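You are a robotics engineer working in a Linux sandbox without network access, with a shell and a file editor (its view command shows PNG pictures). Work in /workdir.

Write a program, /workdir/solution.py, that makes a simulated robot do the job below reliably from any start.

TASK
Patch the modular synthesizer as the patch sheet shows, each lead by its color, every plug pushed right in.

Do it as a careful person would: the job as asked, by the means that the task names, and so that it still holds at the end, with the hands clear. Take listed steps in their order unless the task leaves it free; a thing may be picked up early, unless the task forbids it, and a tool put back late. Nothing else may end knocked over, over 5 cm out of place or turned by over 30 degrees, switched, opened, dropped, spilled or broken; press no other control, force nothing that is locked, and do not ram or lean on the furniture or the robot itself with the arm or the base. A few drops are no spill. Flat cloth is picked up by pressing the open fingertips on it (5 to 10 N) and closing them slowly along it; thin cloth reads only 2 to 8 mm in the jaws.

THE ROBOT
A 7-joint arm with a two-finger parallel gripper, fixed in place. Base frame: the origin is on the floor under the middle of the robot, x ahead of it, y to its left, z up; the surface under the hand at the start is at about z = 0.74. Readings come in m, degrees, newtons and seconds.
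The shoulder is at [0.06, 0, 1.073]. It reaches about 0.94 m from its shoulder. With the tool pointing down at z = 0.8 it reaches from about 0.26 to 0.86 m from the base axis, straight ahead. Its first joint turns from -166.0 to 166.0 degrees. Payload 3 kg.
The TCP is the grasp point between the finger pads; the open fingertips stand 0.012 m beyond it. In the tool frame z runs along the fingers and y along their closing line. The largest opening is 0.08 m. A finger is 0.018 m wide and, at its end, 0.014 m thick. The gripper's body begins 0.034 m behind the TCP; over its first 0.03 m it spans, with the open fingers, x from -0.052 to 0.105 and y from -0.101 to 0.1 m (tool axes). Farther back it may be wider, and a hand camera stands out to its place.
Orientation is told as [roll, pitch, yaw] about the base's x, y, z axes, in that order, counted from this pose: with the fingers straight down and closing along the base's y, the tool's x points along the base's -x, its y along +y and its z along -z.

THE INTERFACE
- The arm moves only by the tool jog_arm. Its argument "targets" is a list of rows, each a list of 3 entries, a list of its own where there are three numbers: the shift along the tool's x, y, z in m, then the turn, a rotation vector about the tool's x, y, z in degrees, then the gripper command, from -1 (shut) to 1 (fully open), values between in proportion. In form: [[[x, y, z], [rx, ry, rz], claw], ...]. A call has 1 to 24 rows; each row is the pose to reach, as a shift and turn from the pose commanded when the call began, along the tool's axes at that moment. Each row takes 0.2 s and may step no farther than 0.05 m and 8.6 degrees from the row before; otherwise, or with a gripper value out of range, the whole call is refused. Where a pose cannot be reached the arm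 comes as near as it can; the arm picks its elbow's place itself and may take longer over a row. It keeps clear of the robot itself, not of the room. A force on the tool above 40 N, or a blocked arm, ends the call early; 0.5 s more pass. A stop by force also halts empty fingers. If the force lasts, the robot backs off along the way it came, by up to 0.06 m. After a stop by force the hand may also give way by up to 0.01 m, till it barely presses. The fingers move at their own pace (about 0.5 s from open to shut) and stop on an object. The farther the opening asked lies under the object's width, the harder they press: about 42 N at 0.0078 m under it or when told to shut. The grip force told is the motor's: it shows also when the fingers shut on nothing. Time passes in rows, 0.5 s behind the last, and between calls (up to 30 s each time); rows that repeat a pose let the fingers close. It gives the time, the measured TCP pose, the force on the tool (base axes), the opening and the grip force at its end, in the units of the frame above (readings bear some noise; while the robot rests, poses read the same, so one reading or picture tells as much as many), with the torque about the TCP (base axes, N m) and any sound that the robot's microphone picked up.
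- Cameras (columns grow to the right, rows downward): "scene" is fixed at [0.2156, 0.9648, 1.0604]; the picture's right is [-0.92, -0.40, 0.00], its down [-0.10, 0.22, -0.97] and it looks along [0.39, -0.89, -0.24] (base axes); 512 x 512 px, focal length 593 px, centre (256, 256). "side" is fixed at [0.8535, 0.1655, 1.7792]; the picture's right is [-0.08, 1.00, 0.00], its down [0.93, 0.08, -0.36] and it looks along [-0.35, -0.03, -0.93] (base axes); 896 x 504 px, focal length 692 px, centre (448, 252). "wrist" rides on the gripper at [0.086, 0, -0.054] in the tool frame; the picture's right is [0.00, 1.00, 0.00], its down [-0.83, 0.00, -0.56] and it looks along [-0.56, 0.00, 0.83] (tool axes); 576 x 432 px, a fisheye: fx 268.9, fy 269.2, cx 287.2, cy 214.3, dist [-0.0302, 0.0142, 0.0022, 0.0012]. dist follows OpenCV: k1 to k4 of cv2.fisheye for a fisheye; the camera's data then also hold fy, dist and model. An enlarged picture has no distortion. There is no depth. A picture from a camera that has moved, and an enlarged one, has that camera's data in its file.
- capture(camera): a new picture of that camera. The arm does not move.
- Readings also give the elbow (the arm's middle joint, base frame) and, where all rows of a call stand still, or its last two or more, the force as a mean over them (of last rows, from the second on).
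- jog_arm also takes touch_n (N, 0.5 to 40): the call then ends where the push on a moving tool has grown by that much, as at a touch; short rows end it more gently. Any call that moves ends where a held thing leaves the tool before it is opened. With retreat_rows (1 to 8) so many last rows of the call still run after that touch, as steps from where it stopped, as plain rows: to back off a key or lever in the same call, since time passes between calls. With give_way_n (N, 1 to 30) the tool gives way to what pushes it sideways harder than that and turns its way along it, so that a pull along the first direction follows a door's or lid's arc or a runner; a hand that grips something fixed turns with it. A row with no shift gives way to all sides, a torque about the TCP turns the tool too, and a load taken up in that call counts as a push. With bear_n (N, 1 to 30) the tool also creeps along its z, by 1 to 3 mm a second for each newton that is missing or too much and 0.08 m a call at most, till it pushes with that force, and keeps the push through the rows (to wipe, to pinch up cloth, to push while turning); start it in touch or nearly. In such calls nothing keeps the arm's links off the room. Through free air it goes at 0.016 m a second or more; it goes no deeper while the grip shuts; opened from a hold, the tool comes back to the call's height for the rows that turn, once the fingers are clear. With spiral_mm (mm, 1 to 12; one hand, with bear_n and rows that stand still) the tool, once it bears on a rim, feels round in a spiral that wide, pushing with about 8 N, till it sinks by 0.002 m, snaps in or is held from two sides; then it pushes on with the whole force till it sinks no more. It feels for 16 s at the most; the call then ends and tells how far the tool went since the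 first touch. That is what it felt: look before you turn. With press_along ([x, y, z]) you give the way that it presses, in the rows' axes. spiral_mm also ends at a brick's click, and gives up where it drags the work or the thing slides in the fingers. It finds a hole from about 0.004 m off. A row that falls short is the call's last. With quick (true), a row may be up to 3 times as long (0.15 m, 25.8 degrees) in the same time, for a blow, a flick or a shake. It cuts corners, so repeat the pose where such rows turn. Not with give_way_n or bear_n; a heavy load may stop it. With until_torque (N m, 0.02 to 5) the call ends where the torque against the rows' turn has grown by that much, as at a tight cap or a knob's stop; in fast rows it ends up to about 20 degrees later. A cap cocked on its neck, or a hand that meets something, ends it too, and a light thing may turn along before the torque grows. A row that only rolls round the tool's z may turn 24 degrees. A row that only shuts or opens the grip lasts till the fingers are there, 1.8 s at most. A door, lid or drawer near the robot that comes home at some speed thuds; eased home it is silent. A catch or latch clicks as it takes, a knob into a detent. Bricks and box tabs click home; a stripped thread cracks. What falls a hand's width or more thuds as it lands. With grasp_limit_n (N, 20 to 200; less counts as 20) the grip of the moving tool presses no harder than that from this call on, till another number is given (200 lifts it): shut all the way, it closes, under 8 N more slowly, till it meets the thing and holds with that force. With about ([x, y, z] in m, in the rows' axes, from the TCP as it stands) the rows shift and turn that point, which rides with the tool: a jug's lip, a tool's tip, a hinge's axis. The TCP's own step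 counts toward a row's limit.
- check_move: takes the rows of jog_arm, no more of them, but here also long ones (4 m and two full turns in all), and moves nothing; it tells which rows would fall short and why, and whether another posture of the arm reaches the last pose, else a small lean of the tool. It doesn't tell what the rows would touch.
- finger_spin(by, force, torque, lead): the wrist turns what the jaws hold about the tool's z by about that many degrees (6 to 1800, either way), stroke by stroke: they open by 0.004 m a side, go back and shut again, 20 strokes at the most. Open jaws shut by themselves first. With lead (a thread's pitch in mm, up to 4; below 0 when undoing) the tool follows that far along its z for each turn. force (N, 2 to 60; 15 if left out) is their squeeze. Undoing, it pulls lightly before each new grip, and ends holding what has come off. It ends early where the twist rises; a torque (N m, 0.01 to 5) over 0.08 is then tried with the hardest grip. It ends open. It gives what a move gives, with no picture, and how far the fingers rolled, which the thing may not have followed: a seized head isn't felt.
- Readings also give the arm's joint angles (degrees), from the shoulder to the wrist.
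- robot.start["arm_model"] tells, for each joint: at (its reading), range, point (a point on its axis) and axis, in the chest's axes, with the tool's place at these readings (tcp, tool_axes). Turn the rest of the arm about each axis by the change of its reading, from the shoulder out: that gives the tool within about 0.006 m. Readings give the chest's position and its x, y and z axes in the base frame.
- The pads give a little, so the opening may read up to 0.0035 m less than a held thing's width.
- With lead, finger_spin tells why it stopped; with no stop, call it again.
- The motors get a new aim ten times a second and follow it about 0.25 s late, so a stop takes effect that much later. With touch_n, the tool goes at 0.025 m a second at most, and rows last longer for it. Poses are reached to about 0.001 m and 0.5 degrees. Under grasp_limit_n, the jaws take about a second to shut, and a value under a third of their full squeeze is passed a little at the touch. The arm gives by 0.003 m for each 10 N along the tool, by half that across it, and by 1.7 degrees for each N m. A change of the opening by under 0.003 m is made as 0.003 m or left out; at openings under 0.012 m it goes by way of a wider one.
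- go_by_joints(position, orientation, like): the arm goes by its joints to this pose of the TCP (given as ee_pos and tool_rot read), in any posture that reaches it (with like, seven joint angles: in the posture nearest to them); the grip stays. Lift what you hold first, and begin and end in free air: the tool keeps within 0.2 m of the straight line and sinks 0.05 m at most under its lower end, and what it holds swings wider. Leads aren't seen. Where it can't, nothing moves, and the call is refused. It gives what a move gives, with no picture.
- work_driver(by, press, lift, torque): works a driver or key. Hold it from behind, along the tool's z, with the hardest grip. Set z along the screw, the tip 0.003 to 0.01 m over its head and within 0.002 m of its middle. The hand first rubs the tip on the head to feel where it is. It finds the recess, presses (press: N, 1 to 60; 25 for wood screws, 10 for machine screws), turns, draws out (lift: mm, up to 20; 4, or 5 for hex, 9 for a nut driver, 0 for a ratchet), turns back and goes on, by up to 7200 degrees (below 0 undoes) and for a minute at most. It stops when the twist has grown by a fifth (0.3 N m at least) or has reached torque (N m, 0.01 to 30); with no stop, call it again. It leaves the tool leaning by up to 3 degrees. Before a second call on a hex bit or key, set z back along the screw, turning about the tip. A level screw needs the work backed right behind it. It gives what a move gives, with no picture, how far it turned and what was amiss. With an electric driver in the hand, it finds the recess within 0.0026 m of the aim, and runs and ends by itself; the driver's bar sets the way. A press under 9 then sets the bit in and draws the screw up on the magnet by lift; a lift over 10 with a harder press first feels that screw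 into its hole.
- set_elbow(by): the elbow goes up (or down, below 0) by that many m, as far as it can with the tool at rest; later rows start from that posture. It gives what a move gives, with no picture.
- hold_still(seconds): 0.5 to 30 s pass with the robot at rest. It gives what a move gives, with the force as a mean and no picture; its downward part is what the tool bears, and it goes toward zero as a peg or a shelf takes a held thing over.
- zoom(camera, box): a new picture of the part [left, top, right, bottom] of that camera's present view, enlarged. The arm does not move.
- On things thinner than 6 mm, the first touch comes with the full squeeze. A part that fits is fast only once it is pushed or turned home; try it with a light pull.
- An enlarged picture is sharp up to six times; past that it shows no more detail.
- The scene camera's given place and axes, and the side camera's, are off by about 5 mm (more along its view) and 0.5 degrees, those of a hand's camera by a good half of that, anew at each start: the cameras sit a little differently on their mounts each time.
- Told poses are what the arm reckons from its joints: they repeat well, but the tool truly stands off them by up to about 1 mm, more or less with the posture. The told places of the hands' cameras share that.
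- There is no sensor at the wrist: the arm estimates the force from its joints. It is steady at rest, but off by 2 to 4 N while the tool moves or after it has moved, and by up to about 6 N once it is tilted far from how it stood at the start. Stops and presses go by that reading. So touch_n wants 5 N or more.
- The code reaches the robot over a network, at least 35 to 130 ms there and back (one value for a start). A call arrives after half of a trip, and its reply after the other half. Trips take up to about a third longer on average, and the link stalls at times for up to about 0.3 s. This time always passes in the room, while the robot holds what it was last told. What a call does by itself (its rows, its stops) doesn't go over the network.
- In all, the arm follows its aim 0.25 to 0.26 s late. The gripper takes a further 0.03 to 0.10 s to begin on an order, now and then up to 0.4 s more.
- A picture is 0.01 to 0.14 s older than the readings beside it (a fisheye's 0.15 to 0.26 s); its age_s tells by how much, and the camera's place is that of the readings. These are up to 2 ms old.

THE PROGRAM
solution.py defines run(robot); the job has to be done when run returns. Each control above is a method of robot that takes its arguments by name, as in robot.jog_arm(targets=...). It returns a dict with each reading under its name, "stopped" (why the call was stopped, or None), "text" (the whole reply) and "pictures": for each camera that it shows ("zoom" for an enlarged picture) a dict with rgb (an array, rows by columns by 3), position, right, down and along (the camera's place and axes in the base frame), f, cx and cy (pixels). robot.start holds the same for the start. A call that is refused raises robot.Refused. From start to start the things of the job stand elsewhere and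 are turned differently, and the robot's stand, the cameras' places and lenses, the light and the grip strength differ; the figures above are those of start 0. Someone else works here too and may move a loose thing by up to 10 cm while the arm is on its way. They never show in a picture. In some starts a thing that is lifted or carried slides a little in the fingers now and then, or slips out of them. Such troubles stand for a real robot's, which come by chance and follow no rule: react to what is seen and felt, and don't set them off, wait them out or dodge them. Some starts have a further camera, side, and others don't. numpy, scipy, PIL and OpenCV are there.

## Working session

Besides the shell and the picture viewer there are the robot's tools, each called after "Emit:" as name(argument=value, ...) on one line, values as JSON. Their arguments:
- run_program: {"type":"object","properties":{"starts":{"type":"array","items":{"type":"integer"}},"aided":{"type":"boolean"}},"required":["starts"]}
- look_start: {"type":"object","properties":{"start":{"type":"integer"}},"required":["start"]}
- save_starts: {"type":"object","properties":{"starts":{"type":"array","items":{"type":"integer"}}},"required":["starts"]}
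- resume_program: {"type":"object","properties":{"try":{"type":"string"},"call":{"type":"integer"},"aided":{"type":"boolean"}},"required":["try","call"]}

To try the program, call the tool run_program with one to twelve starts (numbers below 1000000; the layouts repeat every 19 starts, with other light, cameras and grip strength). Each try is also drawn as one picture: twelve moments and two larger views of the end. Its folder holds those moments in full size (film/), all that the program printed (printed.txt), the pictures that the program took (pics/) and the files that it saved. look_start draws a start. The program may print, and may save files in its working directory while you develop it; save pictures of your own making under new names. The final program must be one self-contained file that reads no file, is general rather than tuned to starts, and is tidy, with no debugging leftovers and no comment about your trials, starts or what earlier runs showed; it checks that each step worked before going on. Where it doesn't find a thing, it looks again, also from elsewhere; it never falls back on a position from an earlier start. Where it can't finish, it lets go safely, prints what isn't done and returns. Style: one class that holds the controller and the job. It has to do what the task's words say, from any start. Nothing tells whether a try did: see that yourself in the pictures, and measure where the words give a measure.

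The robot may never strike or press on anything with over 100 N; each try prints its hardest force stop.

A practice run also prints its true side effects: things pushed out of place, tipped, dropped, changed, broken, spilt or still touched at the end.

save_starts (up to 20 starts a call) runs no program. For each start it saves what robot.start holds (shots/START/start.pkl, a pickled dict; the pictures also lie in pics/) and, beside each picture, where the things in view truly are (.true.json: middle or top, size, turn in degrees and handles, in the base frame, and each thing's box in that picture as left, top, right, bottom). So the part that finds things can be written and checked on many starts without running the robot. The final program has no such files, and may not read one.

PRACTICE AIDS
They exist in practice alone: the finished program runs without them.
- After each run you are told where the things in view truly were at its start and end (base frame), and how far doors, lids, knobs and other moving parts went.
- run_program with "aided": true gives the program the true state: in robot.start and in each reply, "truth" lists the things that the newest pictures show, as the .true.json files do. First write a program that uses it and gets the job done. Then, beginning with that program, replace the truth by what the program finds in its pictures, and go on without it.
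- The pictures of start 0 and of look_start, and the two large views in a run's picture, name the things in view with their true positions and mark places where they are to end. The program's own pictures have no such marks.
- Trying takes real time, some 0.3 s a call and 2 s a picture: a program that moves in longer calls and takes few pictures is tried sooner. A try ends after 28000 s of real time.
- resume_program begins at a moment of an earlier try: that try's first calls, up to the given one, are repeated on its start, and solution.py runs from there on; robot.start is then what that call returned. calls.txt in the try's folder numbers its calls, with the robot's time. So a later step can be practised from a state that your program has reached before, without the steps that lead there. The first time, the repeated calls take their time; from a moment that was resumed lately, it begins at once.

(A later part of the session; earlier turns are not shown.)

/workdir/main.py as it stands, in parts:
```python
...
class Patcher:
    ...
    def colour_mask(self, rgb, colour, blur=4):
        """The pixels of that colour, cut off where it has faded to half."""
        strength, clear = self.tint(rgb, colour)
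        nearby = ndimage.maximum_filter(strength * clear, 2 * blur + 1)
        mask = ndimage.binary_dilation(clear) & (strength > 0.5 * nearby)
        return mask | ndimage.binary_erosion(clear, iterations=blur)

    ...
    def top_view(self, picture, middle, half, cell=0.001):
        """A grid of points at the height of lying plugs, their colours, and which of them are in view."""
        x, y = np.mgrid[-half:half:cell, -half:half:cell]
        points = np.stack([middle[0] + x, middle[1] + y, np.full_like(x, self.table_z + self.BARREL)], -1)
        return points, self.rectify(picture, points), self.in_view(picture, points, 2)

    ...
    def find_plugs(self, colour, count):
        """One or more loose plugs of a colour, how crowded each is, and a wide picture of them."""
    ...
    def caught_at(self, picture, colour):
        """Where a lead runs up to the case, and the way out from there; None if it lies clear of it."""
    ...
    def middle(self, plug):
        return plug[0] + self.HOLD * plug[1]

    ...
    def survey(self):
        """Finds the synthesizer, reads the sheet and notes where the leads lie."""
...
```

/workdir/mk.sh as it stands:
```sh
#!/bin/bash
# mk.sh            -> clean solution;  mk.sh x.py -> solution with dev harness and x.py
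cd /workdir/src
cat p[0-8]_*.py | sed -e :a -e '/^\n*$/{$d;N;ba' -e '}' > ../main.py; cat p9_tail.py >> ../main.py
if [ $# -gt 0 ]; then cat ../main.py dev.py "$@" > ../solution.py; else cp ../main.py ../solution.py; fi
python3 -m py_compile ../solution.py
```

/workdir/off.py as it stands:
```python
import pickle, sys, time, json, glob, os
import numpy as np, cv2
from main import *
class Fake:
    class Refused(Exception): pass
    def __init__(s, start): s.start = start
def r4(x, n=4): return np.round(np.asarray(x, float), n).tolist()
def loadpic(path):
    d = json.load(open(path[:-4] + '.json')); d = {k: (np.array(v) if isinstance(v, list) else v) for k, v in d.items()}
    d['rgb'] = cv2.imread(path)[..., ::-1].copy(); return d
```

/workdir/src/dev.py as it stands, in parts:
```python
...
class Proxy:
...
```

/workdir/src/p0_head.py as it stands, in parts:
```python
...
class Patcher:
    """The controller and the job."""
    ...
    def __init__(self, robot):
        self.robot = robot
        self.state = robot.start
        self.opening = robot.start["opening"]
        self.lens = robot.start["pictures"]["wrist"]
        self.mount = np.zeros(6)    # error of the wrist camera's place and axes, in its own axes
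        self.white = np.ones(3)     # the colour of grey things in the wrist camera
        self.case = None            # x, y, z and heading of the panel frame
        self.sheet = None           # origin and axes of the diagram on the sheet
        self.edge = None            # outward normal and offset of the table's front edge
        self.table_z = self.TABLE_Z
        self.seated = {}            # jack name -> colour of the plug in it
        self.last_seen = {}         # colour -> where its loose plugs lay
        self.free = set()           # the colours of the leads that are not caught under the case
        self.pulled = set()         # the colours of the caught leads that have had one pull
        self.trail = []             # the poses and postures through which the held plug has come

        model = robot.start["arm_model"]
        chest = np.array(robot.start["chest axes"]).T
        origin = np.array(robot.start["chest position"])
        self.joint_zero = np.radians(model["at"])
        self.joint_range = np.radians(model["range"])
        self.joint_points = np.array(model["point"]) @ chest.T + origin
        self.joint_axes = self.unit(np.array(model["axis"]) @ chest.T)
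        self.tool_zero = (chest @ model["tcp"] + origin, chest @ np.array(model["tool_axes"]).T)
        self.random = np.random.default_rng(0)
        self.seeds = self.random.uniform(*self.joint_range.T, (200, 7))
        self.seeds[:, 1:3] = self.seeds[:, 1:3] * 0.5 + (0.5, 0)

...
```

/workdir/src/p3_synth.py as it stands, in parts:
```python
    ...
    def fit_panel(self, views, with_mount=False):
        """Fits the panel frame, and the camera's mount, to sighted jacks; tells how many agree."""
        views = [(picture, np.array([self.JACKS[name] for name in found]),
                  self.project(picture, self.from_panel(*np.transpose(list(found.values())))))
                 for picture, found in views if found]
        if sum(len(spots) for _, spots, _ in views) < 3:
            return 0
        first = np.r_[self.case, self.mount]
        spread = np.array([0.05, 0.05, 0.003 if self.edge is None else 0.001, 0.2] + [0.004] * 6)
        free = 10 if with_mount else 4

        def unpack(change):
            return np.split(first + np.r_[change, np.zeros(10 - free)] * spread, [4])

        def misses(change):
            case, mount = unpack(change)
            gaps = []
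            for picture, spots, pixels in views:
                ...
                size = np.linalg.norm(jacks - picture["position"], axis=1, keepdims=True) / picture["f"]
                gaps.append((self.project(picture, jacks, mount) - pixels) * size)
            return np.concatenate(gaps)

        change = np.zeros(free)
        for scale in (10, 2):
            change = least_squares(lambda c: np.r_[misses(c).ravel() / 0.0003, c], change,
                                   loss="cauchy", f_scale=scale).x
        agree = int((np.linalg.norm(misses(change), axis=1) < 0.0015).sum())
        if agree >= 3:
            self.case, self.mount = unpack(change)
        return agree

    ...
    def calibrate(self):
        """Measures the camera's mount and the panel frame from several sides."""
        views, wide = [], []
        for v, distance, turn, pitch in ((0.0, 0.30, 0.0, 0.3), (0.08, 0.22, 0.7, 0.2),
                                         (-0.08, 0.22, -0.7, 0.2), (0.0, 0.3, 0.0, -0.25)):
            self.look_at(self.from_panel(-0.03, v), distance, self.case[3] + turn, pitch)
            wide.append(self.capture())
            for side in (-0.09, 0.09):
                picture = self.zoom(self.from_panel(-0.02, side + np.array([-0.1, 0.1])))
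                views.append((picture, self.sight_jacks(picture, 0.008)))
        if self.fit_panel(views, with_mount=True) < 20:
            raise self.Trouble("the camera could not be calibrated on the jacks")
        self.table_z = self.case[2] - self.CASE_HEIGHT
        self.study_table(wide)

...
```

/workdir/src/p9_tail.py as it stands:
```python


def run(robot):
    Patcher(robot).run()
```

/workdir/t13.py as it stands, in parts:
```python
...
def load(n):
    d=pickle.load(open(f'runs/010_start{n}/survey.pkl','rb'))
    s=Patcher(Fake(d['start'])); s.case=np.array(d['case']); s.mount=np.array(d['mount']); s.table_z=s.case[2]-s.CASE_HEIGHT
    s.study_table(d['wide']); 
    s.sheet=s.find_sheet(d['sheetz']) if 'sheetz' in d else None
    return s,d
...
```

```bash
cd /workdir; python3 - <<'P'
import glob
p='src/p3_synth.py'; s=open(p).read()
s=s.replace('''        first = np.r_[self.case, self.mount]
        spread = np.array([0.05, 0.05, 0.003 if self.edge is None else 0.001, 0.2] + [0.004] * 6)
''','''        first = np.r_[self.case, self.mount]
        spread = np.array([0.05, 0.05, 0.0, 0.2] + [0.004] * 6)
''')
s=s.replace("< 0.0015).sum())\n        if agree >= 3","< 0.002).sum())\n        if agree >= 3")
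s=s.replace("        self.table_z = self.case[2] - self.CASE_HEIGHT\n","")
open(p,'w').write(s)
p='src/p0_head.py'; s=open(p).read()
s=s.replace("        self.table_z = self.TABLE_Z\n","")
open(p,'w').write(s)
for p in glob.glob('src/p*.py'):
    s=open(p).read(); open(p,'w').write(s.replace('self.table_z','self.TABLE_Z'))
P
cat > src/x5.py <<'P'

def run(robot):
    s = Patcher(Proxy(robot))
    patch = s.survey(); out = {}
    for colour in patch:
        try:
            plugs, crowding, wide = s.find_plugs(colour, 2)
            out[colour] = (plugs, crowding, {k: v for k, v in wide.items() if k not in s.HUES})
        except s.Trouble as e: print(colour, e)
    keep = {k: getattr(s, k) for k in ('case', 'mount', 'white', 'sheet', 'edge', 'last_seen')}
    pickle.dump(dict(start=robot.start, keep=keep, found=out, patch=patch), open('found.pkl', 'wb'))
    print({c: len(o[0]) for c, o in out.items()}, s.robot.t)
P
./mk.sh x5.py
```

```text
(no output)
```

Emit:
run_program(starts=[0,1,2,3,4,8,9,10,11,12,13,14], aided=true)

```text
start 0: the program ran to its end; ended at 146 s after 138 calls; force stops 0; side effects: none; picture: runs/022_start0/film.png
truly, at the start (base frame, m): yellow patch lead middle [0.513, 0.003, 0.743]; yellow patch plug middle [0.415, -0.041, 0.746], turned -56.0 degrees; yellow patch plug middle [0.436, -0.072, 0.746], turned -56.0 degrees; green patch lead middle [0.605, 0.535, 0.743]; green patch plug middle [0.498, 0.52, 0.746], turned -72.0 degrees; green patch plug middle [0.51, 0.484, 0.746], turned -72.0 degrees; red patch lead middle [0.657, -0.258, 0.743]; red patch plug middle [0.563, -0.205, 0.746], turned -109.0 degrees; red patch plug middle [0.55, -0.24, 0.746], turned -109.0 degrees; blue patch lead middle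 [0.521, 0.394, 0.743]; blue patch plug middle [0.415, 0.375, 0.746], turned -70.0 degrees; blue patch plug middle [0.428, 0.34, 0.746], turned -70.0 degrees; purple patch lead middle [0.529, -0.263, 0.743]; purple patch plug middle [0.42, -0.254, 0.746], turned -60.0 degrees; purple patch plug middle [0.439, -0.287, 0.746], turned -60.0 degrees; modular synthesizer middle [0.587, 0.159, 0.77], turned -85.0 degrees
truly, at the end (base frame, m): yellow patch lead middle [0.513, 0.003, 0.743]; yellow patch plug middle [0.415, -0.041, 0.746], turned -56.0 degrees; yellow patch plug middle [0.436, -0.072, 0.746], turned -56.0 degrees; green patch lead middle [0.605, 0.535, 0.743]; green patch plug middle [0.498, 0.52, 0.746], turned -72.0 degrees; green patch plug middle [0.51, 0.484, 0.746], turned -72.0 degrees; red patch lead middle [0.657, -0.258, 0.743]; red patch plug middle [0.563, -0.205, 0.746], turned -109.0 degrees; red patch plug middle [0.55, -0.24, 0.746], turned -109.0 degrees; blue patch lead middle [0.521, 0.394, 0.743]; blue patch plug middle [0.415, 0.375, 0.746], turned -70.0 degrees; blue patch plug middle [0.428, 0.34, 0.746], turned -70.0 degrees; purple patch lead middle [0.529, -0.263, 0.743]; purple patch plug middle [0.42, -0.254, 0.746], turned -60.0 degrees; purple patch plug middle [0.439, -0.287, 0.746], turned -60.0 degrees; modular synthesizer middle [0.587, 0.159, 0.77], turned -85.0 degrees
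{'yellow': 2, 'green': 2, 'red': 2, 'purple': 2, 'blue': 2} 145.9

start 1: the program ran to its end; ended at 149 s after 136 calls; force stops 0; side effects: none; picture: runs/022_start1/film.png
truly, at the start (base frame, m): yellow patch lead middle [0.507, -0.213, 0.743]; yellow patch plug middle [0.401, -0.185, 0.746], turned -89.0 degrees; yellow patch plug middle [0.402, -0.223, 0.746], turned -89.0 degrees; green patch lead middle [0.632, 0.409, 0.743]; green patch plug middle [0.527, 0.386, 0.746], turned -68.0 degrees; green patch plug middle [0.541, 0.351, 0.746], turned -68.0 degrees; red patch lead middle [0.559, -0.339, 0.743]; red patch plug middle [0.458, -0.302, 0.746], turned -100.0 degrees; red patch plug middle [0.451, -0.339, 0.746], turned -100.0 degrees; blue patch lead middle [0.556, 0.323, 0.743]; blue patch plug middle [0.448, 0.321, 0.746], turned -79.0 degrees; blue patch plug middle [0.455, 0.283, 0.746], turned -79.0 degrees; purple patch lead middle [0.602, -0.411, 0.743]; purple patch plug middle [0.495, -0.421, 0.746], turned -74.0 degrees; purple patch plug middle [0.505, -0.458, 0.746], turned -74.0 degrees
truly, at the end (base frame, m): yellow patch lead middle [0.507, -0.213, 0.743]; yellow patch plug middle [0.401, -0.185, 0.746], turned -89.0 degrees; yellow patch plug middle [0.402, -0.223, 0.746], turned -89.0 degrees; green patch lead middle [0.632, 0.409, 0.743]; green patch plug middle [0.527, 0.386, 0.746], turned -68.0 degrees; green patch plug middle [0.541, 0.351, 0.746], turned -68.0 degrees; red patch lead middle [0.559, -0.339, 0.743]; red patch plug middle [0.458, -0.302, 0.746], turned -100.0 degrees; red patch plug middle [0.451, -0.339, 0.746], turned -100.0 degrees; blue patch lead middle [0.556, 0.323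, 0.743]; blue patch plug middle [0.448, 0.321, 0.746], turned -79.0 degrees; blue patch plug middle [0.455, 0.283, 0.746], turned -79.0 degrees; purple patch lead middle [0.602, -0.411, 0.743]; purple patch plug middle [0.495, -0.421, 0.746], turned -74.0 degrees; purple patch plug middle [0.505, -0.458, 0.746], turned -74.0 degrees; modular synthesizer middle [0.543, 0.014, 0.77], turned -97.0 degrees
{'yellow': 2, 'green': 2, 'red': 2, 'purple': 2, 'blue': 2} 148.4

start 2: the program ran to its end; ended at 141 s after 136 calls; force stops 0; side effects: none; picture: runs/022_start2/film.png
truly, at the start (base frame, m): yellow patch lead middle [0.593, 0.234, 0.743]; yellow patch plug middle [0.485, 0.24, 0.746], turned -57.0 degrees; yellow patch plug middle [0.506, 0.209, 0.746], turned -57.0 degrees; green patch lead middle [0.205, 0.673, 0.743]; green patch plug middle [0.099, 0.65, 0.746], turned -68.0 degrees; green patch plug middle [0.114, 0.615, 0.746], turned -68.0 degrees; red patch lead middle [0.757, 0.255, 0.743]; red patch plug middle [0.669, 0.193, 0.746], turned -45.0 degrees; red patch plug middle [0.696, 0.166, 0.746], turned -43.0 degrees; blue patch lead middle [0.411, 0.692, 0.743]; blue patch plug middle [0.309, 0.657, 0.746], turned -61.0 degrees; blue patch plug middle [0.327, 0.624, 0.746], turned -61.0 degrees; purple patch lead middle [0.856, 0.232, 0.743]; purple patch plug middle [0.799, 0.143, 0.746], turned -24.0 degrees; purple patch plug middle [0.828, 0.125, 0.746], turned -20.0 degrees; modular synthesizer middle [0.492, 0.445, 0.77], turned -51.0 degrees
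truly, at the end (base frame, m): yellow patch lead middle [0.593, 0.234, 0.743]; yellow patch plug middle [0.485, 0.24, 0.746], turned -57.0 degrees; yellow patch plug middle [0.506, 0.209, 0.746], turned -57.0 degrees; green patch lead middle [0.205, 0.673, 0.743]; green patch plug middle [0.099, 0.65, 0.746], turned -68.0 degrees; green patch plug middle [0.114, 0.615, 0.746], turned -68.0 degrees; red patch lead middle [0.757, 0.255, 0.743]; red patch plug middle [0.669, 0.193, 0.746], turned -45.0 degrees; red patch plug middle [0.696, 0.166, 0.746], turned -43.0 degrees; blue patch lead middle [0.411, 0.692, 0.743]; blue patch plug middle [0.309, 0.657, 0.746], turned -61.0 degrees; blue patch plug middle [0.327, 0.624, 0.746], turned -61.0 degrees; purple patch lead middle [0.856, 0.232, 0.743]; purple patch plug middle [0.799, 0.143, 0.746], turned -24.0 degrees; purple patch plug middle [0.828, 0.125, 0.746], turned -20.0 degrees; modular synthesizer middle [0.492, 0.445, 0.77], turned -51.0 degrees
{'yellow': 2, 'green': 2, 'red': 2, 'purple': 2, 'blue': 2} 140.5

start 3: the program ran to its end; ended at 156 s after 138 calls; force stops 0; side effects: none; picture: runs/022_start3/film.png
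truly, at the start (base frame, m): yellow patch lead middle [0.519, 0.175, 0.743]; yellow patch plug middle [0.444, 0.097, 0.746], turned -34.0 degrees; yellow patch plug middle [0.476, 0.075, 0.746], turned -34.0 degrees; green patch lead middle [0.244, 0.665, 0.744]; green patch plug middle [0.135, 0.659, 0.746], turned -78.0 degrees; green patch plug middle [0.145, 0.622, 0.746], turned -75.0 degrees; red patch lead middle [0.698, 0.203, 0.743]; red patch plug middle [0.63, 0.118, 0.746], turned -29.0 degrees; red patch plug middle [0.664, 0.1, 0.746], turned -29.0 degrees; blue patch lead middle [0.222, 0.607, 0.743]; blue patch plug middle [0.152, 0.525, 0.746], turned -32.0 degrees; blue patch plug middle [0.184, 0.504, 0.746], turned -31.0 degrees; purple patch lead middle [0.657, 0.057, 0.743]; purple patch plug middle [0.568, -0.009, 0.746], turned -30.0 degrees; purple patch plug middle [0.601, -0.028, 0.746], turned -30.0 degrees; modular synthesizer middle [0.411, 0.385, 0.77], turned -35.0 degrees
truly, at the end (base frame, m): yellow patch lead middle [0.519, 0.175, 0.743]; yellow patch plug middle [0.444, 0.097, 0.746], turned -34.0 degrees; yellow patch plug middle [0.476, 0.075, 0.746], turned -34.0 degrees; green patch lead middle [0.244, 0.665, 0.744]; green patch plug middle [0.135, 0.659, 0.746], turned -78.0 degrees; green patch plug middle [0.145, 0.622, 0.746], turned -75.0 degrees; red patch lead middle [0.698, 0.203, 0.743]; red patch plug middle [0.63, 0.118, 0.746], turned -29.0 degrees; red patch plug middle [0.664, 0.1, 0.746], turned -29.0 degrees; blue patch lead middle [0.222, 0.607, 0.743]; blue patch plug middle [0.152, 0.525, 0.746], turned -32.0 degrees; blue patch plug middle [0.184, 0.504, 0.746], turned -31.0 degrees; purple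 patch lead middle [0.657, 0.057, 0.743]; purple patch plug middle [0.568, -0.009, 0.746], turned -30.0 degrees; purple patch plug middle [0.601, -0.028, 0.746], turned -30.0 degrees; modular synthesizer middle [0.411, 0.385, 0.77], turned -35.0 degrees
{'yellow': 2, 'green': 2, 'red': 2, 'purple': 2, 'blue': 2} 155.9

start 4: the program ran to its end; ended at 162 s after 137 calls; force stops 0; side effects: none; picture: runs/022_start4/film.png
truly, at the start (base frame, m): yellow patch lead middle [0.595, -0.097, 0.743]; yellow patch plug middle [0.492, -0.063, 0.746], turned -98.0 degrees; yellow patch plug middle [0.487, -0.1, 0.746], turned -98.0 degrees; green patch lead middle [0.472, 0.575, 0.743]; green patch plug middle [0.367, 0.598, 0.746], turned -92.0 degrees; green patch plug middle [0.365, 0.561, 0.746], turned -92.0 degrees; red patch lead middle [0.432, -0.15, 0.743]; red patch plug middle [0.338, -0.096, 0.746], turned -110.0 degrees; red patch plug middle [0.325, -0.131, 0.746], turned -110.0 degrees; blue patch lead middle [0.445, 0.346, 0.743]; blue patch plug middle [0.347, 0.391, 0.746], turned -105.0 degrees; blue patch plug middle [0.337, 0.354, 0.746], turned -105.0 degrees; purple patch lead middle [0.5, -0.246, 0.743]; purple patch plug middle [0.394, -0.263, 0.746], turned -71.0 degrees; purple patch plug middle [0.406, -0.299, 0.746], turned -71.0 degrees; modular synthesizer middle [0.542, 0.184, 0.77], turned -107.0 degrees
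truly, at the end (base frame, m): yellow patch lead middle [0.595, -0.097, 0.743]; yellow patch plug middle [0.492, -0.063, 0.746], turned -98.0 degrees; yellow patch plug middle [0.487, -0.1, 0.746], turned -98.0 degrees; green patch lead middle [0.472, 0.575, 0.743]; green patch plug middle [0.367, 0.598, 0.746], turned -92.0 degrees; green patch plug middle [0.365, 0.561, 0.746], turned -92.0 degrees; red patch lead middle [0.432, -0.15, 0.743]; red patch plug middle [0.338, -0.096, 0.746], turned -110.0 degrees; red patch plug middle [0.325, -0.131, 0.746], turned -110.0 degrees; blue patch lead middle [0.445, 0.346, 0.743]; blue patch plug middle [0.347, 0.391, 0.746], turned -105.0 degrees; blue patch plug middle [0.337, 0.354, 0.746], turned -105.0 degrees; purple patch lead middle [0.5, -0.246, 0.743]; purple patch plug middle [0.394, -0.263, 0.746], turned -71.0 degrees; purple patch plug middle [0.406, -0.299, 0.746], turned -71.0 degrees; modular synthesizer middle [0.542, 0.184, 0.77], turned -107.0 degrees
{'yellow': 2, 'green': 2, 'red': 2, 'purple': 2, 'blue': 2} 161.9

start 8: the program ran to its end; ended at 154 s after 136 calls; force stops 0; side effects: none; picture: runs/022_start8/film.png
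truly, at the start (base frame, m): yellow patch lead middle [0.455, 0.323, 0.743]; yellow patch plug middle [0.386, 0.241, 0.746], turned -30.0 degrees; yellow patch plug middle [0.418, 0.222, 0.746], turned -30.0 degrees; green patch lead middle [0.021, 0.753, 0.743]; green patch plug middle [-0.034, 0.66, 0.746], turned -21.0 degrees; green patch plug middle [0.002, 0.646, 0.746], turned -21.0 degrees; red patch lead middle [0.542, 0.142, 0.743]; red patch plug middle [0.445, 0.095, 0.746], turned -54.0 degrees; red patch plug middle [0.467, 0.064, 0.746], turned -54.0 degrees; blue patch lead middle [0.091, 0.626, 0.743]; blue patch plug middle [0.042, 0.529, 0.746], turned -17.0 degrees; blue patch plug middle [0.079, 0.518, 0.746], turned -17.0 degrees; purple patch lead middle [0.723, 0.143, 0.743]; purple patch plug middle [0.617, 0.123, 0.746], turned -69.0 degrees; purple patch plug middle [0.63, 0.088, 0.746], turned -69.0 degrees; modular synthesizer middle [0.376, 0.479, 0.77], turned -42.0 degrees
truly, at the end (base frame, m): yellow patch lead middle [0.455, 0.323, 0.743]; yellow patch plug middle [0.386, 0.241, 0.746], turned -30.0 degrees; yellow patch plug middle [0.418, 0.222, 0.746], turned -30.0 degrees; green patch lead middle [0.021, 0.753, 0.743]; green patch plug middle [-0.034, 0.66, 0.746], turned -21.0 degrees; green patch plug middle [0.002, 0.646, 0.746], turned -21.0 degrees; red patch lead middle [0.542, 0.142, 0.743]; red patch plug middle [0.445, 0.095, 0.746], turned -54.0 degrees; red patch plug middle [0.467, 0.064, 0.746], turned -54.0 degrees; blue patch lead middle [0.091, 0.626, 0.743]; blue patch plug middle [0.042, 0.529, 0.746], turned -17.0 degrees; blue patch plug middle [0.079, 0.518, 0.746], turned -17.0 degrees; purple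 patch lead middle [0.723, 0.143, 0.743]; purple patch plug middle [0.617, 0.123, 0.746], turned -69.0 degrees; purple patch plug middle [0.63, 0.088, 0.746], turned -69.0 degrees; modular synthesizer middle [0.376, 0.479, 0.77], turned -42.0 degrees
{'yellow': 2, 'green': 2, 'red': 2, 'purple': 2, 'blue': 2} 153.3

start 9: the program ran to its end; ended at 141 s after 137 calls; force stops 0; side effects: none; picture: runs/022_start9/film.png
truly, at the start (base frame, m): yellow patch lead middle [0.597, 0.228, 0.743]; yellow patch plug middle [0.518, 0.154, 0.746], turned -37.0 degrees; yellow patch plug middle [0.548, 0.131, 0.746], turned -37.0 degrees; green patch lead middle [0.194, 0.667, 0.744]; green patch plug middle [0.086, 0.648, 0.746], turned -71.0 degrees; green patch plug middle [0.102, 0.614, 0.746], turned -69.0 degrees; red patch lead middle [0.766, 0.178, 0.744]; red patch plug middle [0.658, 0.178, 0.746], turned -80.0 degrees; red patch plug middle [0.664, 0.14, 0.746], turned -77.0 degrees; blue patch lead middle [0.251, 0.66, 0.744]; blue patch plug middle [0.18, 0.578, 0.746], turned -32.0 degrees; blue patch plug middle [0.207, 0.561, 0.746], turned -33.0 degrees; purple patch lead middle [0.731, 0.118, 0.743]; purple patch plug middle [0.644, 0.052, 0.746], turned -43.0 degrees; purple patch plug middle [0.673, 0.028, 0.746], turned -43.0 degrees; modular synthesizer middle [0.412, 0.414, 0.77], turned -62.0 degrees
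truly, at the end (base frame, m): yellow patch lead middle [0.597, 0.228, 0.743]; yellow patch plug middle [0.518, 0.154, 0.746], turned -37.0 degrees; yellow patch plug middle [0.548, 0.131, 0.746], turned -37.0 degrees; green patch lead middle [0.194, 0.667, 0.744]; green patch plug middle [0.086, 0.648, 0.746], turned -71.0 degrees; green patch plug middle [0.102, 0.614, 0.746], turned -69.0 degrees; red patch lead middle [0.766, 0.178, 0.744]; red patch plug middle [0.658, 0.178, 0.746], turned -80.0 degrees; red patch plug middle [0.664, 0.14, 0.746], turned -77.0 degrees; blue patch lead middle [0.251, 0.66, 0.744]; blue patch plug middle [0.18, 0.578, 0.746], turned -32.0 degrees; blue patch plug middle [0.207, 0.561, 0.746], turned -33.0 degrees; purple patch lead middle [0.731, 0.118, 0.743]; purple patch plug middle [0.644, 0.052, 0.746], turned -43.0 degrees; purple patch plug middle [0.673, 0.028, 0.746], turned -43.0 degrees; modular synthesizer middle [0.412, 0.414, 0.77], turned -62.0 degrees
{'yellow': 2, 'green': 2, 'red': 2, 'purple': 2, 'blue': 2} 141.1

start 10: the program ran to its end; ended at 145 s after 135 calls; force stops 0; side effects: none; picture: runs/022_start10/film.png
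truly, at the start (base frame, m): yellow patch lead middle [0.461, 0.369, 0.743]; yellow patch plug middle [0.358, 0.337, 0.746], turned -63.0 degrees; yellow patch plug middle [0.375, 0.303, 0.746], turned -63.0 degrees; green patch lead middle [0.049, 0.76, 0.743]; green patch plug middle [-0.061, 0.757, 0.746], turned -80.0 degrees; green patch plug middle [-0.05, 0.721, 0.746], turned -77.0 degrees; red patch lead middle [0.502, 0.288, 0.743]; red patch plug middle [0.397, 0.26, 0.746], turned -65.0 degrees; red patch plug middle [0.413, 0.226, 0.746], turned -65.0 degrees; blue patch lead middle [0.128, 0.714, 0.743]; blue patch plug middle [0.036, 0.655, 0.746], turned -51.0 degrees; blue patch plug middle [0.059, 0.632, 0.746], turned -47.0 degrees; purple patch lead middle [0.596, 0.203, 0.743]; purple patch plug middle [0.488, 0.204, 0.746], turned -80.0 degrees; purple patch plug middle [0.494, 0.167, 0.746], turned -80.0 degrees; modular synthesizer middle [0.331, 0.58, 0.77], turned -54.0 degrees
truly, at the end (base frame, m): yellow patch lead middle [0.461, 0.369, 0.743]; yellow patch plug middle [0.358, 0.337, 0.746], turned -63.0 degrees; yellow patch plug middle [0.375, 0.303, 0.746], turned -63.0 degrees; green patch lead middle [0.049, 0.76, 0.743]; green patch plug middle [-0.061, 0.757, 0.746], turned -80.0 degrees; green patch plug middle [-0.05, 0.721, 0.746], turned -77.0 degrees; red patch lead middle [0.502, 0.288, 0.743]; red patch plug middle [0.397, 0.26, 0.746], turned -65.0 degrees; red patch plug middle [0.413, 0.226, 0.746], turned -65.0 degrees; blue patch lead middle [0.128, 0.714, 0.743]; blue patch plug middle [0.036, 0.655, 0.746], turned -51.0 degrees; blue patch plug middle [0.059, 0.632, 0.746], turned -47.0 degrees; purple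 patch lead middle [0.596, 0.203, 0.743]; purple patch plug middle [0.488, 0.204, 0.746], turned -80.0 degrees; purple patch plug middle [0.494, 0.167, 0.746], turned -80.0 degrees; modular synthesizer middle [0.331, 0.58, 0.77], turned -54.0 degrees
{'yellow': 2, 'green': 2, 'red': 2, 'purple': 2, 'blue': 2} 144.5

start 11: the program ran to its end; ended at 143 s after 136 calls; force stops 0; side effects: none; picture: runs/022_start11/film.png
truly, at the start (base frame, m): yellow patch lead middle [0.674, 0.4, 0.743]; yellow patch plug middle [0.61, 0.313, 0.746], turned -27.0 degrees; yellow patch plug middle [0.644, 0.296, 0.746], turned -27.0 degrees; green patch lead middle [0.282, 0.741, 0.743]; green patch plug middle [0.174, 0.741, 0.746], turned -80.0 degrees; green patch plug middle [0.181, 0.703, 0.746], turned -80.0 degrees; red patch lead middle [0.664, 0.225, 0.743]; red patch plug middle [0.556, 0.215, 0.746], turned -75.0 degrees; red patch plug middle [0.566, 0.179, 0.746], turned -75.0 degrees; blue patch lead middle [0.325, 0.633, 0.743]; blue patch plug middle [0.229, 0.582, 0.746], turned -52.0 degrees; blue patch plug middle [0.253, 0.552, 0.746], turned -52.0 degrees; purple patch lead middle [0.71, 0.133, 0.743]; purple patch plug middle [0.602, 0.128, 0.746], turned -77.0 degrees; purple patch plug middle [0.61, 0.091, 0.746], turned -77.0 degrees
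truly, at the end (base frame, m): yellow patch lead middle [0.674, 0.4, 0.743]; yellow patch plug middle [0.61, 0.313, 0.746], turned -27.0 degrees; yellow patch plug middle [0.644, 0.296, 0.746], turned -27.0 degrees; green patch lead middle [0.282, 0.741, 0.743]; green patch plug middle [0.174, 0.741, 0.746], turned -80.0 degrees; green patch plug middle [0.181, 0.703, 0.746], turned -80.0 degrees; red patch lead middle [0.664, 0.225, 0.743]; red patch plug middle [0.556, 0.215, 0.746], turned -75.0 degrees; red patch plug middle [0.566, 0.179, 0.746], turned -75.0 degrees; blue patch lead middle [0.325, 0.633, 0.743]; blue patch plug middle [0.229, 0.582, 0.746], turned -52.0 degrees; blue patch plug middle [0.253, 0.552, 0.746], turned -52.0 degrees; purple patch lead middle [0.71, 0.133, 0.743]; purple patch plug middle [0.602, 0.128, 0.746], turned -77.0 degrees; purple patch plug middle [0.61, 0.091, 0.746], turned -77.0 degrees; modular synthesizer middle [0.478, 0.546, 0.77], turned -53.0 degrees
{'yellow': 2, 'green': 2, 'red': 2, 'purple': 2, 'blue': 2} 142.9

start 12: the program ran to its end; ended at 143 s after 137 calls; force stops 0; side effects: none; picture: runs/022_start12/film.png
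truly, at the start (base frame, m): yellow patch lead middle [0.692, 0.234, 0.743]; yellow patch plug middle [0.59, 0.201, 0.746], turned -62.0 degrees; yellow patch plug middle [0.607, 0.167, 0.746], turned -62.0 degrees; green patch lead middle [0.159, 0.773, 0.743]; green patch plug middle [0.108, 0.678, 0.746], turned -18.0 degrees; green patch plug middle [0.144, 0.666, 0.746], turned -18.0 degrees; red patch lead middle [0.768, 0.196, 0.743]; red patch plug middle [0.669, 0.152, 0.746], turned -55.0 degrees; red patch plug middle [0.692, 0.121, 0.746], turned -56.0 degrees; blue patch lead middle [0.251, 0.508, 0.743]; blue patch plug middle [0.183, 0.424, 0.746], turned -29.0 degrees; blue patch plug middle [0.216, 0.405, 0.746], turned -29.0 degrees; purple patch lead middle [0.687, 0.102, 0.743]; purple patch plug middle [0.604, 0.033, 0.746], turned -40.0 degrees; purple patch plug middle [0.633, 0.009, 0.746], turned -40.0 degrees
truly, at the end (base frame, m): yellow patch lead middle [0.692, 0.234, 0.743]; yellow patch plug middle [0.59, 0.201, 0.746], turned -62.0 degrees; yellow patch plug middle [0.607, 0.167, 0.746], turned -62.0 degrees; green patch lead middle [0.159, 0.773, 0.743]; green patch plug middle [0.108, 0.678, 0.746], turned -18.0 degrees; green patch plug middle [0.144, 0.666, 0.746], turned -18.0 degrees; red patch lead middle [0.768, 0.196, 0.743]; red patch plug middle [0.669, 0.152, 0.746], turned -55.0 degrees; red patch plug middle [0.692, 0.121, 0.746], turned -56.0 degrees; blue patch lead middle [0.251, 0.508, 0.743]; blue patch plug middle [0.183, 0.424, 0.746], turned -29.0 degrees; blue patch plug middle [0.216, 0.405, 0.746], turned -29.0 degrees; purple patch lead middle [0.687, 0.102, 0.743]; purple patch plug middle [0.604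, 0.033, 0.746], turned -40.0 degrees; purple patch plug middle [0.633, 0.009, 0.746], turned -40.0 degrees; modular synthesizer middle [0.418, 0.423, 0.77], turned -52.0 degrees
{'yellow': 2, 'green': 2, 'red': 2, 'purple': 2, 'blue': 2} 143.2

start 13: the program ran to its end; ended at 154 s after 138 calls; force stops 0; side effects: none; picture: runs/022_start13/film.png
truly, at the start (base frame, m): yellow patch lead middle [0.406, 0.302, 0.743]; yellow patch plug middle [0.345, 0.213, 0.746], turned -24.0 degrees; yellow patch plug middle [0.38, 0.198, 0.746], turned -24.0 degrees; green patch lead middle [0.057, 0.693, 0.743]; green patch plug middle [-0.031, 0.631, 0.746], turned -45.0 degrees; green patch plug middle [-0.005, 0.604, 0.746], turned -45.0 degrees; red patch lead middle [0.475, 0.189, 0.743]; red patch plug middle [0.408, 0.104, 0.746], turned -29.0 degrees; red patch plug middle [0.441, 0.086, 0.746], turned -29.0 degrees; blue patch lead middle [0.071, 0.548, 0.743]; blue patch plug middle [-0.01, 0.476, 0.746], turned -38.0 degrees; blue patch plug middle [0.02, 0.452, 0.746], turned -38.0 degrees; purple patch lead middle [0.677, 0.155, 0.743]; purple patch plug middle [0.571, 0.134, 0.746], turned -69.0 degrees; purple patch plug middle [0.584, 0.099, 0.746], turned -69.0 degrees
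truly, at the end (base frame, m): yellow patch lead middle [0.406, 0.302, 0.743]; yellow patch plug middle [0.345, 0.213, 0.746], turned -24.0 degrees; yellow patch plug middle [0.38, 0.198, 0.746], turned -24.0 degrees; green patch lead middle [0.057, 0.693, 0.743]; green patch plug middle [-0.031, 0.631, 0.746], turned -45.0 degrees; green patch plug middle [-0.005, 0.604, 0.746], turned -45.0 degrees; red patch lead middle [0.475, 0.189, 0.743]; red patch plug middle [0.408, 0.104, 0.746], turned -29.0 degrees; red patch plug middle [0.441, 0.086, 0.746], turned -29.0 degrees; blue patch lead middle [0.071, 0.548, 0.743]; blue patch plug middle [-0.01, 0.476, 0.746], turned -38.0 degrees; blue patch plug middle [0.02, 0.452, 0.746], turned -38.0 degrees; purple patch lead middle [0.677, 0.155, 0.743]; purple patch plug middle [0.571, 0.134, 0.746], turned -69.0 degrees; purple patch plug middle [0.584, 0.099, 0.746], turned -69.0 degrees; modular synthesizer middle [0.341, 0.43, 0.77], turned -39.0 degrees
{'yellow': 2, 'green': 2, 'red': 2, 'purple': 2, 'blue': 2} 153.5

start 14: the program crashed; ended at 29 s after 30 calls; force stops 0; side effects: none; picture: runs/022_start14/film.png
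truly, at the start (base frame, m): yellow patch lead middle [0.586, 0.302, 0.743]; yellow patch plug middle [0.483, 0.269, 0.746], turned -63.0 degrees; yellow patch plug middle [0.501, 0.236, 0.746], turned -63.0 degrees; green patch lead middle [-0.011, 0.712, 0.743]; green patch plug middle [-0.084, 0.633, 0.746], turned -33.0 degrees; green patch plug middle [-0.052, 0.612, 0.746], turned -33.0 degrees; red patch lead middle [0.405, 0.208, 0.743]; red patch plug middle [0.33, 0.13, 0.746], turned -34.0 degrees; red patch plug middle [0.361, 0.109, 0.746], turned -34.0 degrees; blue patch lead middle [0.069, 0.523, 0.743]; blue patch plug middle [0.06, 0.469, 0.746], turned -68.0 degrees; blue patch plug middle [0.074, 0.434, 0.746], turned -68.0 degrees; purple patch lead middle [0.573, 0.113, 0.743]; purple patch plug middle [0.47, 0.08, 0.746], turned -62.0 degrees; purple patch plug middle [0.488, 0.046, 0.746], turned -62.0 degrees; modular synthesizer middle [0.274, 0.422, 0.77], turned -45.0 degrees
truly, at the end (base frame, m): yellow patch lead middle [0.586, 0.302, 0.743]; yellow patch plug middle [0.483, 0.269, 0.746], turned -63.0 degrees; yellow patch plug middle [0.501, 0.236, 0.746], turned -63.0 degrees; green patch lead middle [-0.011, 0.712, 0.743]; green patch plug middle [-0.084, 0.633, 0.746], turned -33.0 degrees; green patch plug middle [-0.052, 0.612, 0.746], turned -33.0 degrees; red patch lead middle [0.405, 0.208, 0.743]; red patch plug middle [0.33, 0.13, 0.746], turned -34.0 degrees; red patch plug middle [0.361, 0.109, 0.746], turned -34.0 degrees; blue patch lead middle [0.069, 0.523, 0.743]; blue patch plug middle [0.06, 0.469, 0.746], turned -68.0 degrees; blue patch plug middle [0.074, 0.434, 0.746], turned -68.0 degrees; purple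 patch lead middle [0.573, 0.113, 0.743]; purple patch plug middle [0.47, 0.08, 0.746], turned -62.0 degrees; purple patch plug middle [0.488, 0.046, 0.746], turned -62.0 degrees; modular synthesizer middle [0.274, 0.422, 0.77], turned -45.0 degrees
Traceback (most recent call last):
  File "solution.py", line 1273, in run
    patch = s.survey(); out = {}
  File "solution.py", line 1159, in survey
    self.calibrate()
    ~~~~~~~~~~~~~~^^
  File "solution.py", line 555, in calibrate
    self.look_at(self.from_panel(-0.03, v), distance, self.case[3] + turn, pitch)
    ~~~~~~~~~~~~^^^^^^^^^^^^^^^^^^^^^^^^^^^^^^^^^^^^^^^^^^^^^^^^^^^^^^^^^^^^^^^^^
  File "solution.py", line 422, in look_at
    self.travel(pose, course[0])
    ~~~~~~~~~~~^^^^^^^^^^^^^^^^^
  File "solution.py", line 322, in travel
    raise self.Trouble("there was no clear way for the arm")
<run_path>.Patcher.Trouble: there was no clear way for the arm
```

```bash
cd /workdir; tail -8 runs/022_start14/log.txt | cut -c1-170; grep -c REFUSED runs/022*/log.txt | tr '\n' ' '; for d in runs/022*; do grep '^fit_panel' $d/log.txt | tail -1 | cut -c1-150; done; cat runs/022*/log.txt | grep '^find_plugs' | grep -o 'err\[[^]]*\]' | tr -d 'er[],' | awk '{n++; for(i=1;i<=3;i++){s[i]+=$i;q[i]+=$i*$i; if($i*$i>m[i])m[i]=$i*$i}} END{for(i=1;i<=3;i++)print s[i]/n, sqrt(q[i]/n), sqrt(m[i])}'
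```

```text
   [21] go_ t17.7 p[0.2521, 0.2935, 1.0806] r[-5.5, -4.0, 24.4] F[-0.9, 0.0, -0.6] op0.0802 q[89, -40, -26, 150, -24, 70, 54] 
   [22] go_ t19.5 p[0.3409, 0.4085, 1.0794] r[-0.6, 0.3, -13.5] F[-0.4, -0.6, -0.2] op0.0802 q[54, -9, 2, 127, 0, 62, 69] 
   [23] go_ t21.3 p[0.2447, 0.328, 1.1517] r[-1.4, -13.2, 13.0] F[0.1, -0.6, -1.5] op0.0802 q[90, -40, -19, 143, -26, 72, 69] 
   [24] go_ t23.2 p[0.1628, 0.3112, 1.0796] r[0.0, -14.3, 45.1] F[-0.1, -0.4, 0.7] op0.0802 q[128, -68, -43, 159, -53, 80, 70] 
   [25] go_by_joints REFUSED it found no way there; nothing moved
   [25] go_ t26.0 p[0.2901, 0.4391, 1.0801] r[-0.5, 0.1, -12.7] F[-0.6, 0.2, -0.8] op0.0802 q[61, -9, 1, 127, 0, 62, 75] 
   [26] go_ t28.6 p[0.1628, 0.311, 1.0799] r[-0.2, -14.5, 45.0] F[-1.1, 0.4, -0.2] op0.0802 q[128, -68, -42, 159, -53, 80, 70] 
   [27] go_by_joints REFUSED it found no way there; nothing moved
runs/022_start0/log.txt:0 runs/022_start1/log.txt:0 runs/022_start10/log.txt:0 runs/022_start11/log.txt:0 runs/022_start12/log.txt:0 runs/022_start13/log.txt:0 runs/022_start14/log.txt:4 runs/022_start2/log.txt:0 runs/022_start3/log.txt:0 runs/022_start4/log.txt:0 runs/022_start8/log.txt:0 runs/022_start9/log.txt:0 fit_panel (54, [7, 7, 7, 6, 6, 7, 7, 7], [0.5867, 0.1593, 0.787, 0.0818], [0.5, -0.0, -3.4, 0.1, -2.5, 1.2]) 
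fit_panel (52, [7, 7, 7, 6, 6, 5, 7, 7], [0.5439, 0.0122, 0.787, -0.1344], [-1.8, 0.1, 5.5, -1.9, -5.0, 1.0]) 
fit_panel (54, [7, 7, 7, 6, 6, 7, 7, 7], [0.3302, 0.5799, 0.787, 0.6304], [1.7, -0.3, -4.2, 1.6, -4.7, 1.5]) 
fit_panel (54, [7, 7, 7, 6, 6, 7, 7, 7], [0.4775, 0.5471, 0.787, 0.6528], [-1.4, 0.9, -2.7, -5.4, -4.3, -1.9]) 
fit_panel (54, [7, 7, 7, 6, 6, 7, 7, 7], [0.4174, 0.4231, 0.787, 0.6677], [-1.1, 0.2, 0.3, 0.7, 1.3, -6.3]) 
fit_panel (54, [7, 7, 7, 6, 6, 7, 7, 7], [0.3414, 0.4294, 0.787, 0.8836], [0.1, -2.5, -2.9, -6.2, 3.8, -0.1]) 
fit_panel (14, [14], [0.2749, 0.4223, 0.787, 0.7825], [0.0, 0.0, 0.0, 0.0, 0.0, 0.0]) 
fit_panel (54, [7, 7, 7, 6, 6, 7, 7, 7], [0.4932, 0.4449, 0.787, 0.6717], [0.9, 2.2, -3.2, -2.2, -1.3, -0.2]) 
fit_panel (54, [7, 7, 7, 6, 6, 7, 7, 7], [0.4106, 0.3844, 0.787, 0.9552], [-0.0, 2.8, 3.1, -1.6, -0.2, 0.8]) 
fit_panel (54, [7, 7, 7, 6, 6, 7, 7, 7], [0.5414, 0.1836, 0.787, -0.3011], [1.8, 0.7, 0.9, -3.9, 1.5, 0.6]) 
fit_panel (54, [7, 7, 7, 6, 6, 7, 7, 7], [0.3768, 0.4786, 0.787, 0.8425], [0.3, 2.8, -3.3, -1.5, -0.5, 0.5]) 
fit_panel (54, [7, 7, 7, 6, 6, 7, 7, 7], [0.4125, 0.413, 0.787, 0.497], [1.0, 1.7, 2.6, -2.3, 1.2, 1.4]) 
-0.0163636 0.629863 1.9
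0.140909 0.837692 2.3
-0.394545 0.704789 1.8
```

```bash
cd /workdir; cat > fnd.py <<'P'
from off import *
def found(n,run='022'):
    d=pickle.load(open(f'runs/{run}_start{n}/found.pkl','rb'))
    s=Patcher(Fake(d['start'])); s.__dict__.update(d['keep']); s.state=dict(s.state)
    return s,d
P
cat > t20.py <<'P'
from fnd import *
ims=[]
for n in (0,1,2,3,4,8,9,10,11,12,13):
    s,d=found(n); line=f'{n}: '
    for c,(plugs,cr,pic) in d['found'].items():
        points,rgb,seen=s.top_view(pic,np.mean([s.middle(p) for p in plugs],0),0.25,0.001)
        mask=s.colour_mask(rgb,c,2)&seen
        lab,_=ndimage.label(mask,np.ones((3,3))); mask&=(np.bincount(lab.ravel())[lab]>60)
        cs,_=cv2.findContours(mask.astype(np.uint8),cv2.RETR_LIST,cv2.CHAIN_APPROX_NONE)
        L=sum(cv2.arcLength(cv2.approxPolyDP(k,2,True),True) for k in cs)/2
        ca=s.caught_at(pic,c)
        line+=f"{c[:3]} {L:.0f}{'*' if ca else ''}({len(cs)}) "
        if ca or L<330:
            im=rgb[::-1,::-1].copy(); im[(mask^ndimage.binary_erosion(mask))[::-1,::-1]]=255
            im=cv2.resize(im[30:370,80:420],(300,300)); cv2.putText(im,f'{n} {c} {L:.0f}',(5,20),0,0.6,(255,255,0),2); ims.append(im)
    print(line)
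while len(ims)%6: ims.append(ims[0]*0)
cv2.imwrite('view/a.png',np.vstack([np.hstack(ims[i:i+6]) for i in range(0,len(ims),6)])[...,::-1])
P
./mk.sh x0.py; python3 t20.py
```

```text
0: yel 286*(2) gre 409(1) red 413(1) pur 410(1) blu 415*(1) 
1: yel 413*(1) gre 410(1) red 414(1) pur 411(1) blu 416(1) 
2: yel 383*(2) gre 410(1) red 412(1) pur 409(1) blu 416(1) 
3: yel 375*(2) gre 403(3) red 412(1) pur 410(1) blu 401(3) 
4: yel 410(1) gre 410(1) red 412(1) pur 411(1) blu 393*(2) 
8: yel 234*(2) gre 410(1) red 413(1) pur 410(1) blu 416(1) 
9: yel 411(1) gre 389(3) red 186(3) pur 388(3) blu 411(2) 
10: yel 411(1) gre 371(2) red 412(1) pur 409(1) blu 415*(1) 
11: yel 398*(2) gre 409(1) red 414(1) pur 409(1) blu 246*(2) 
12: yel 409(1) gre 410(1) red 412(1) pur 404(2) blu 262*(2) 
13: yel 219*(2) gre 408(1) red 412(1) pur 409(1) blu 414(1) 
```

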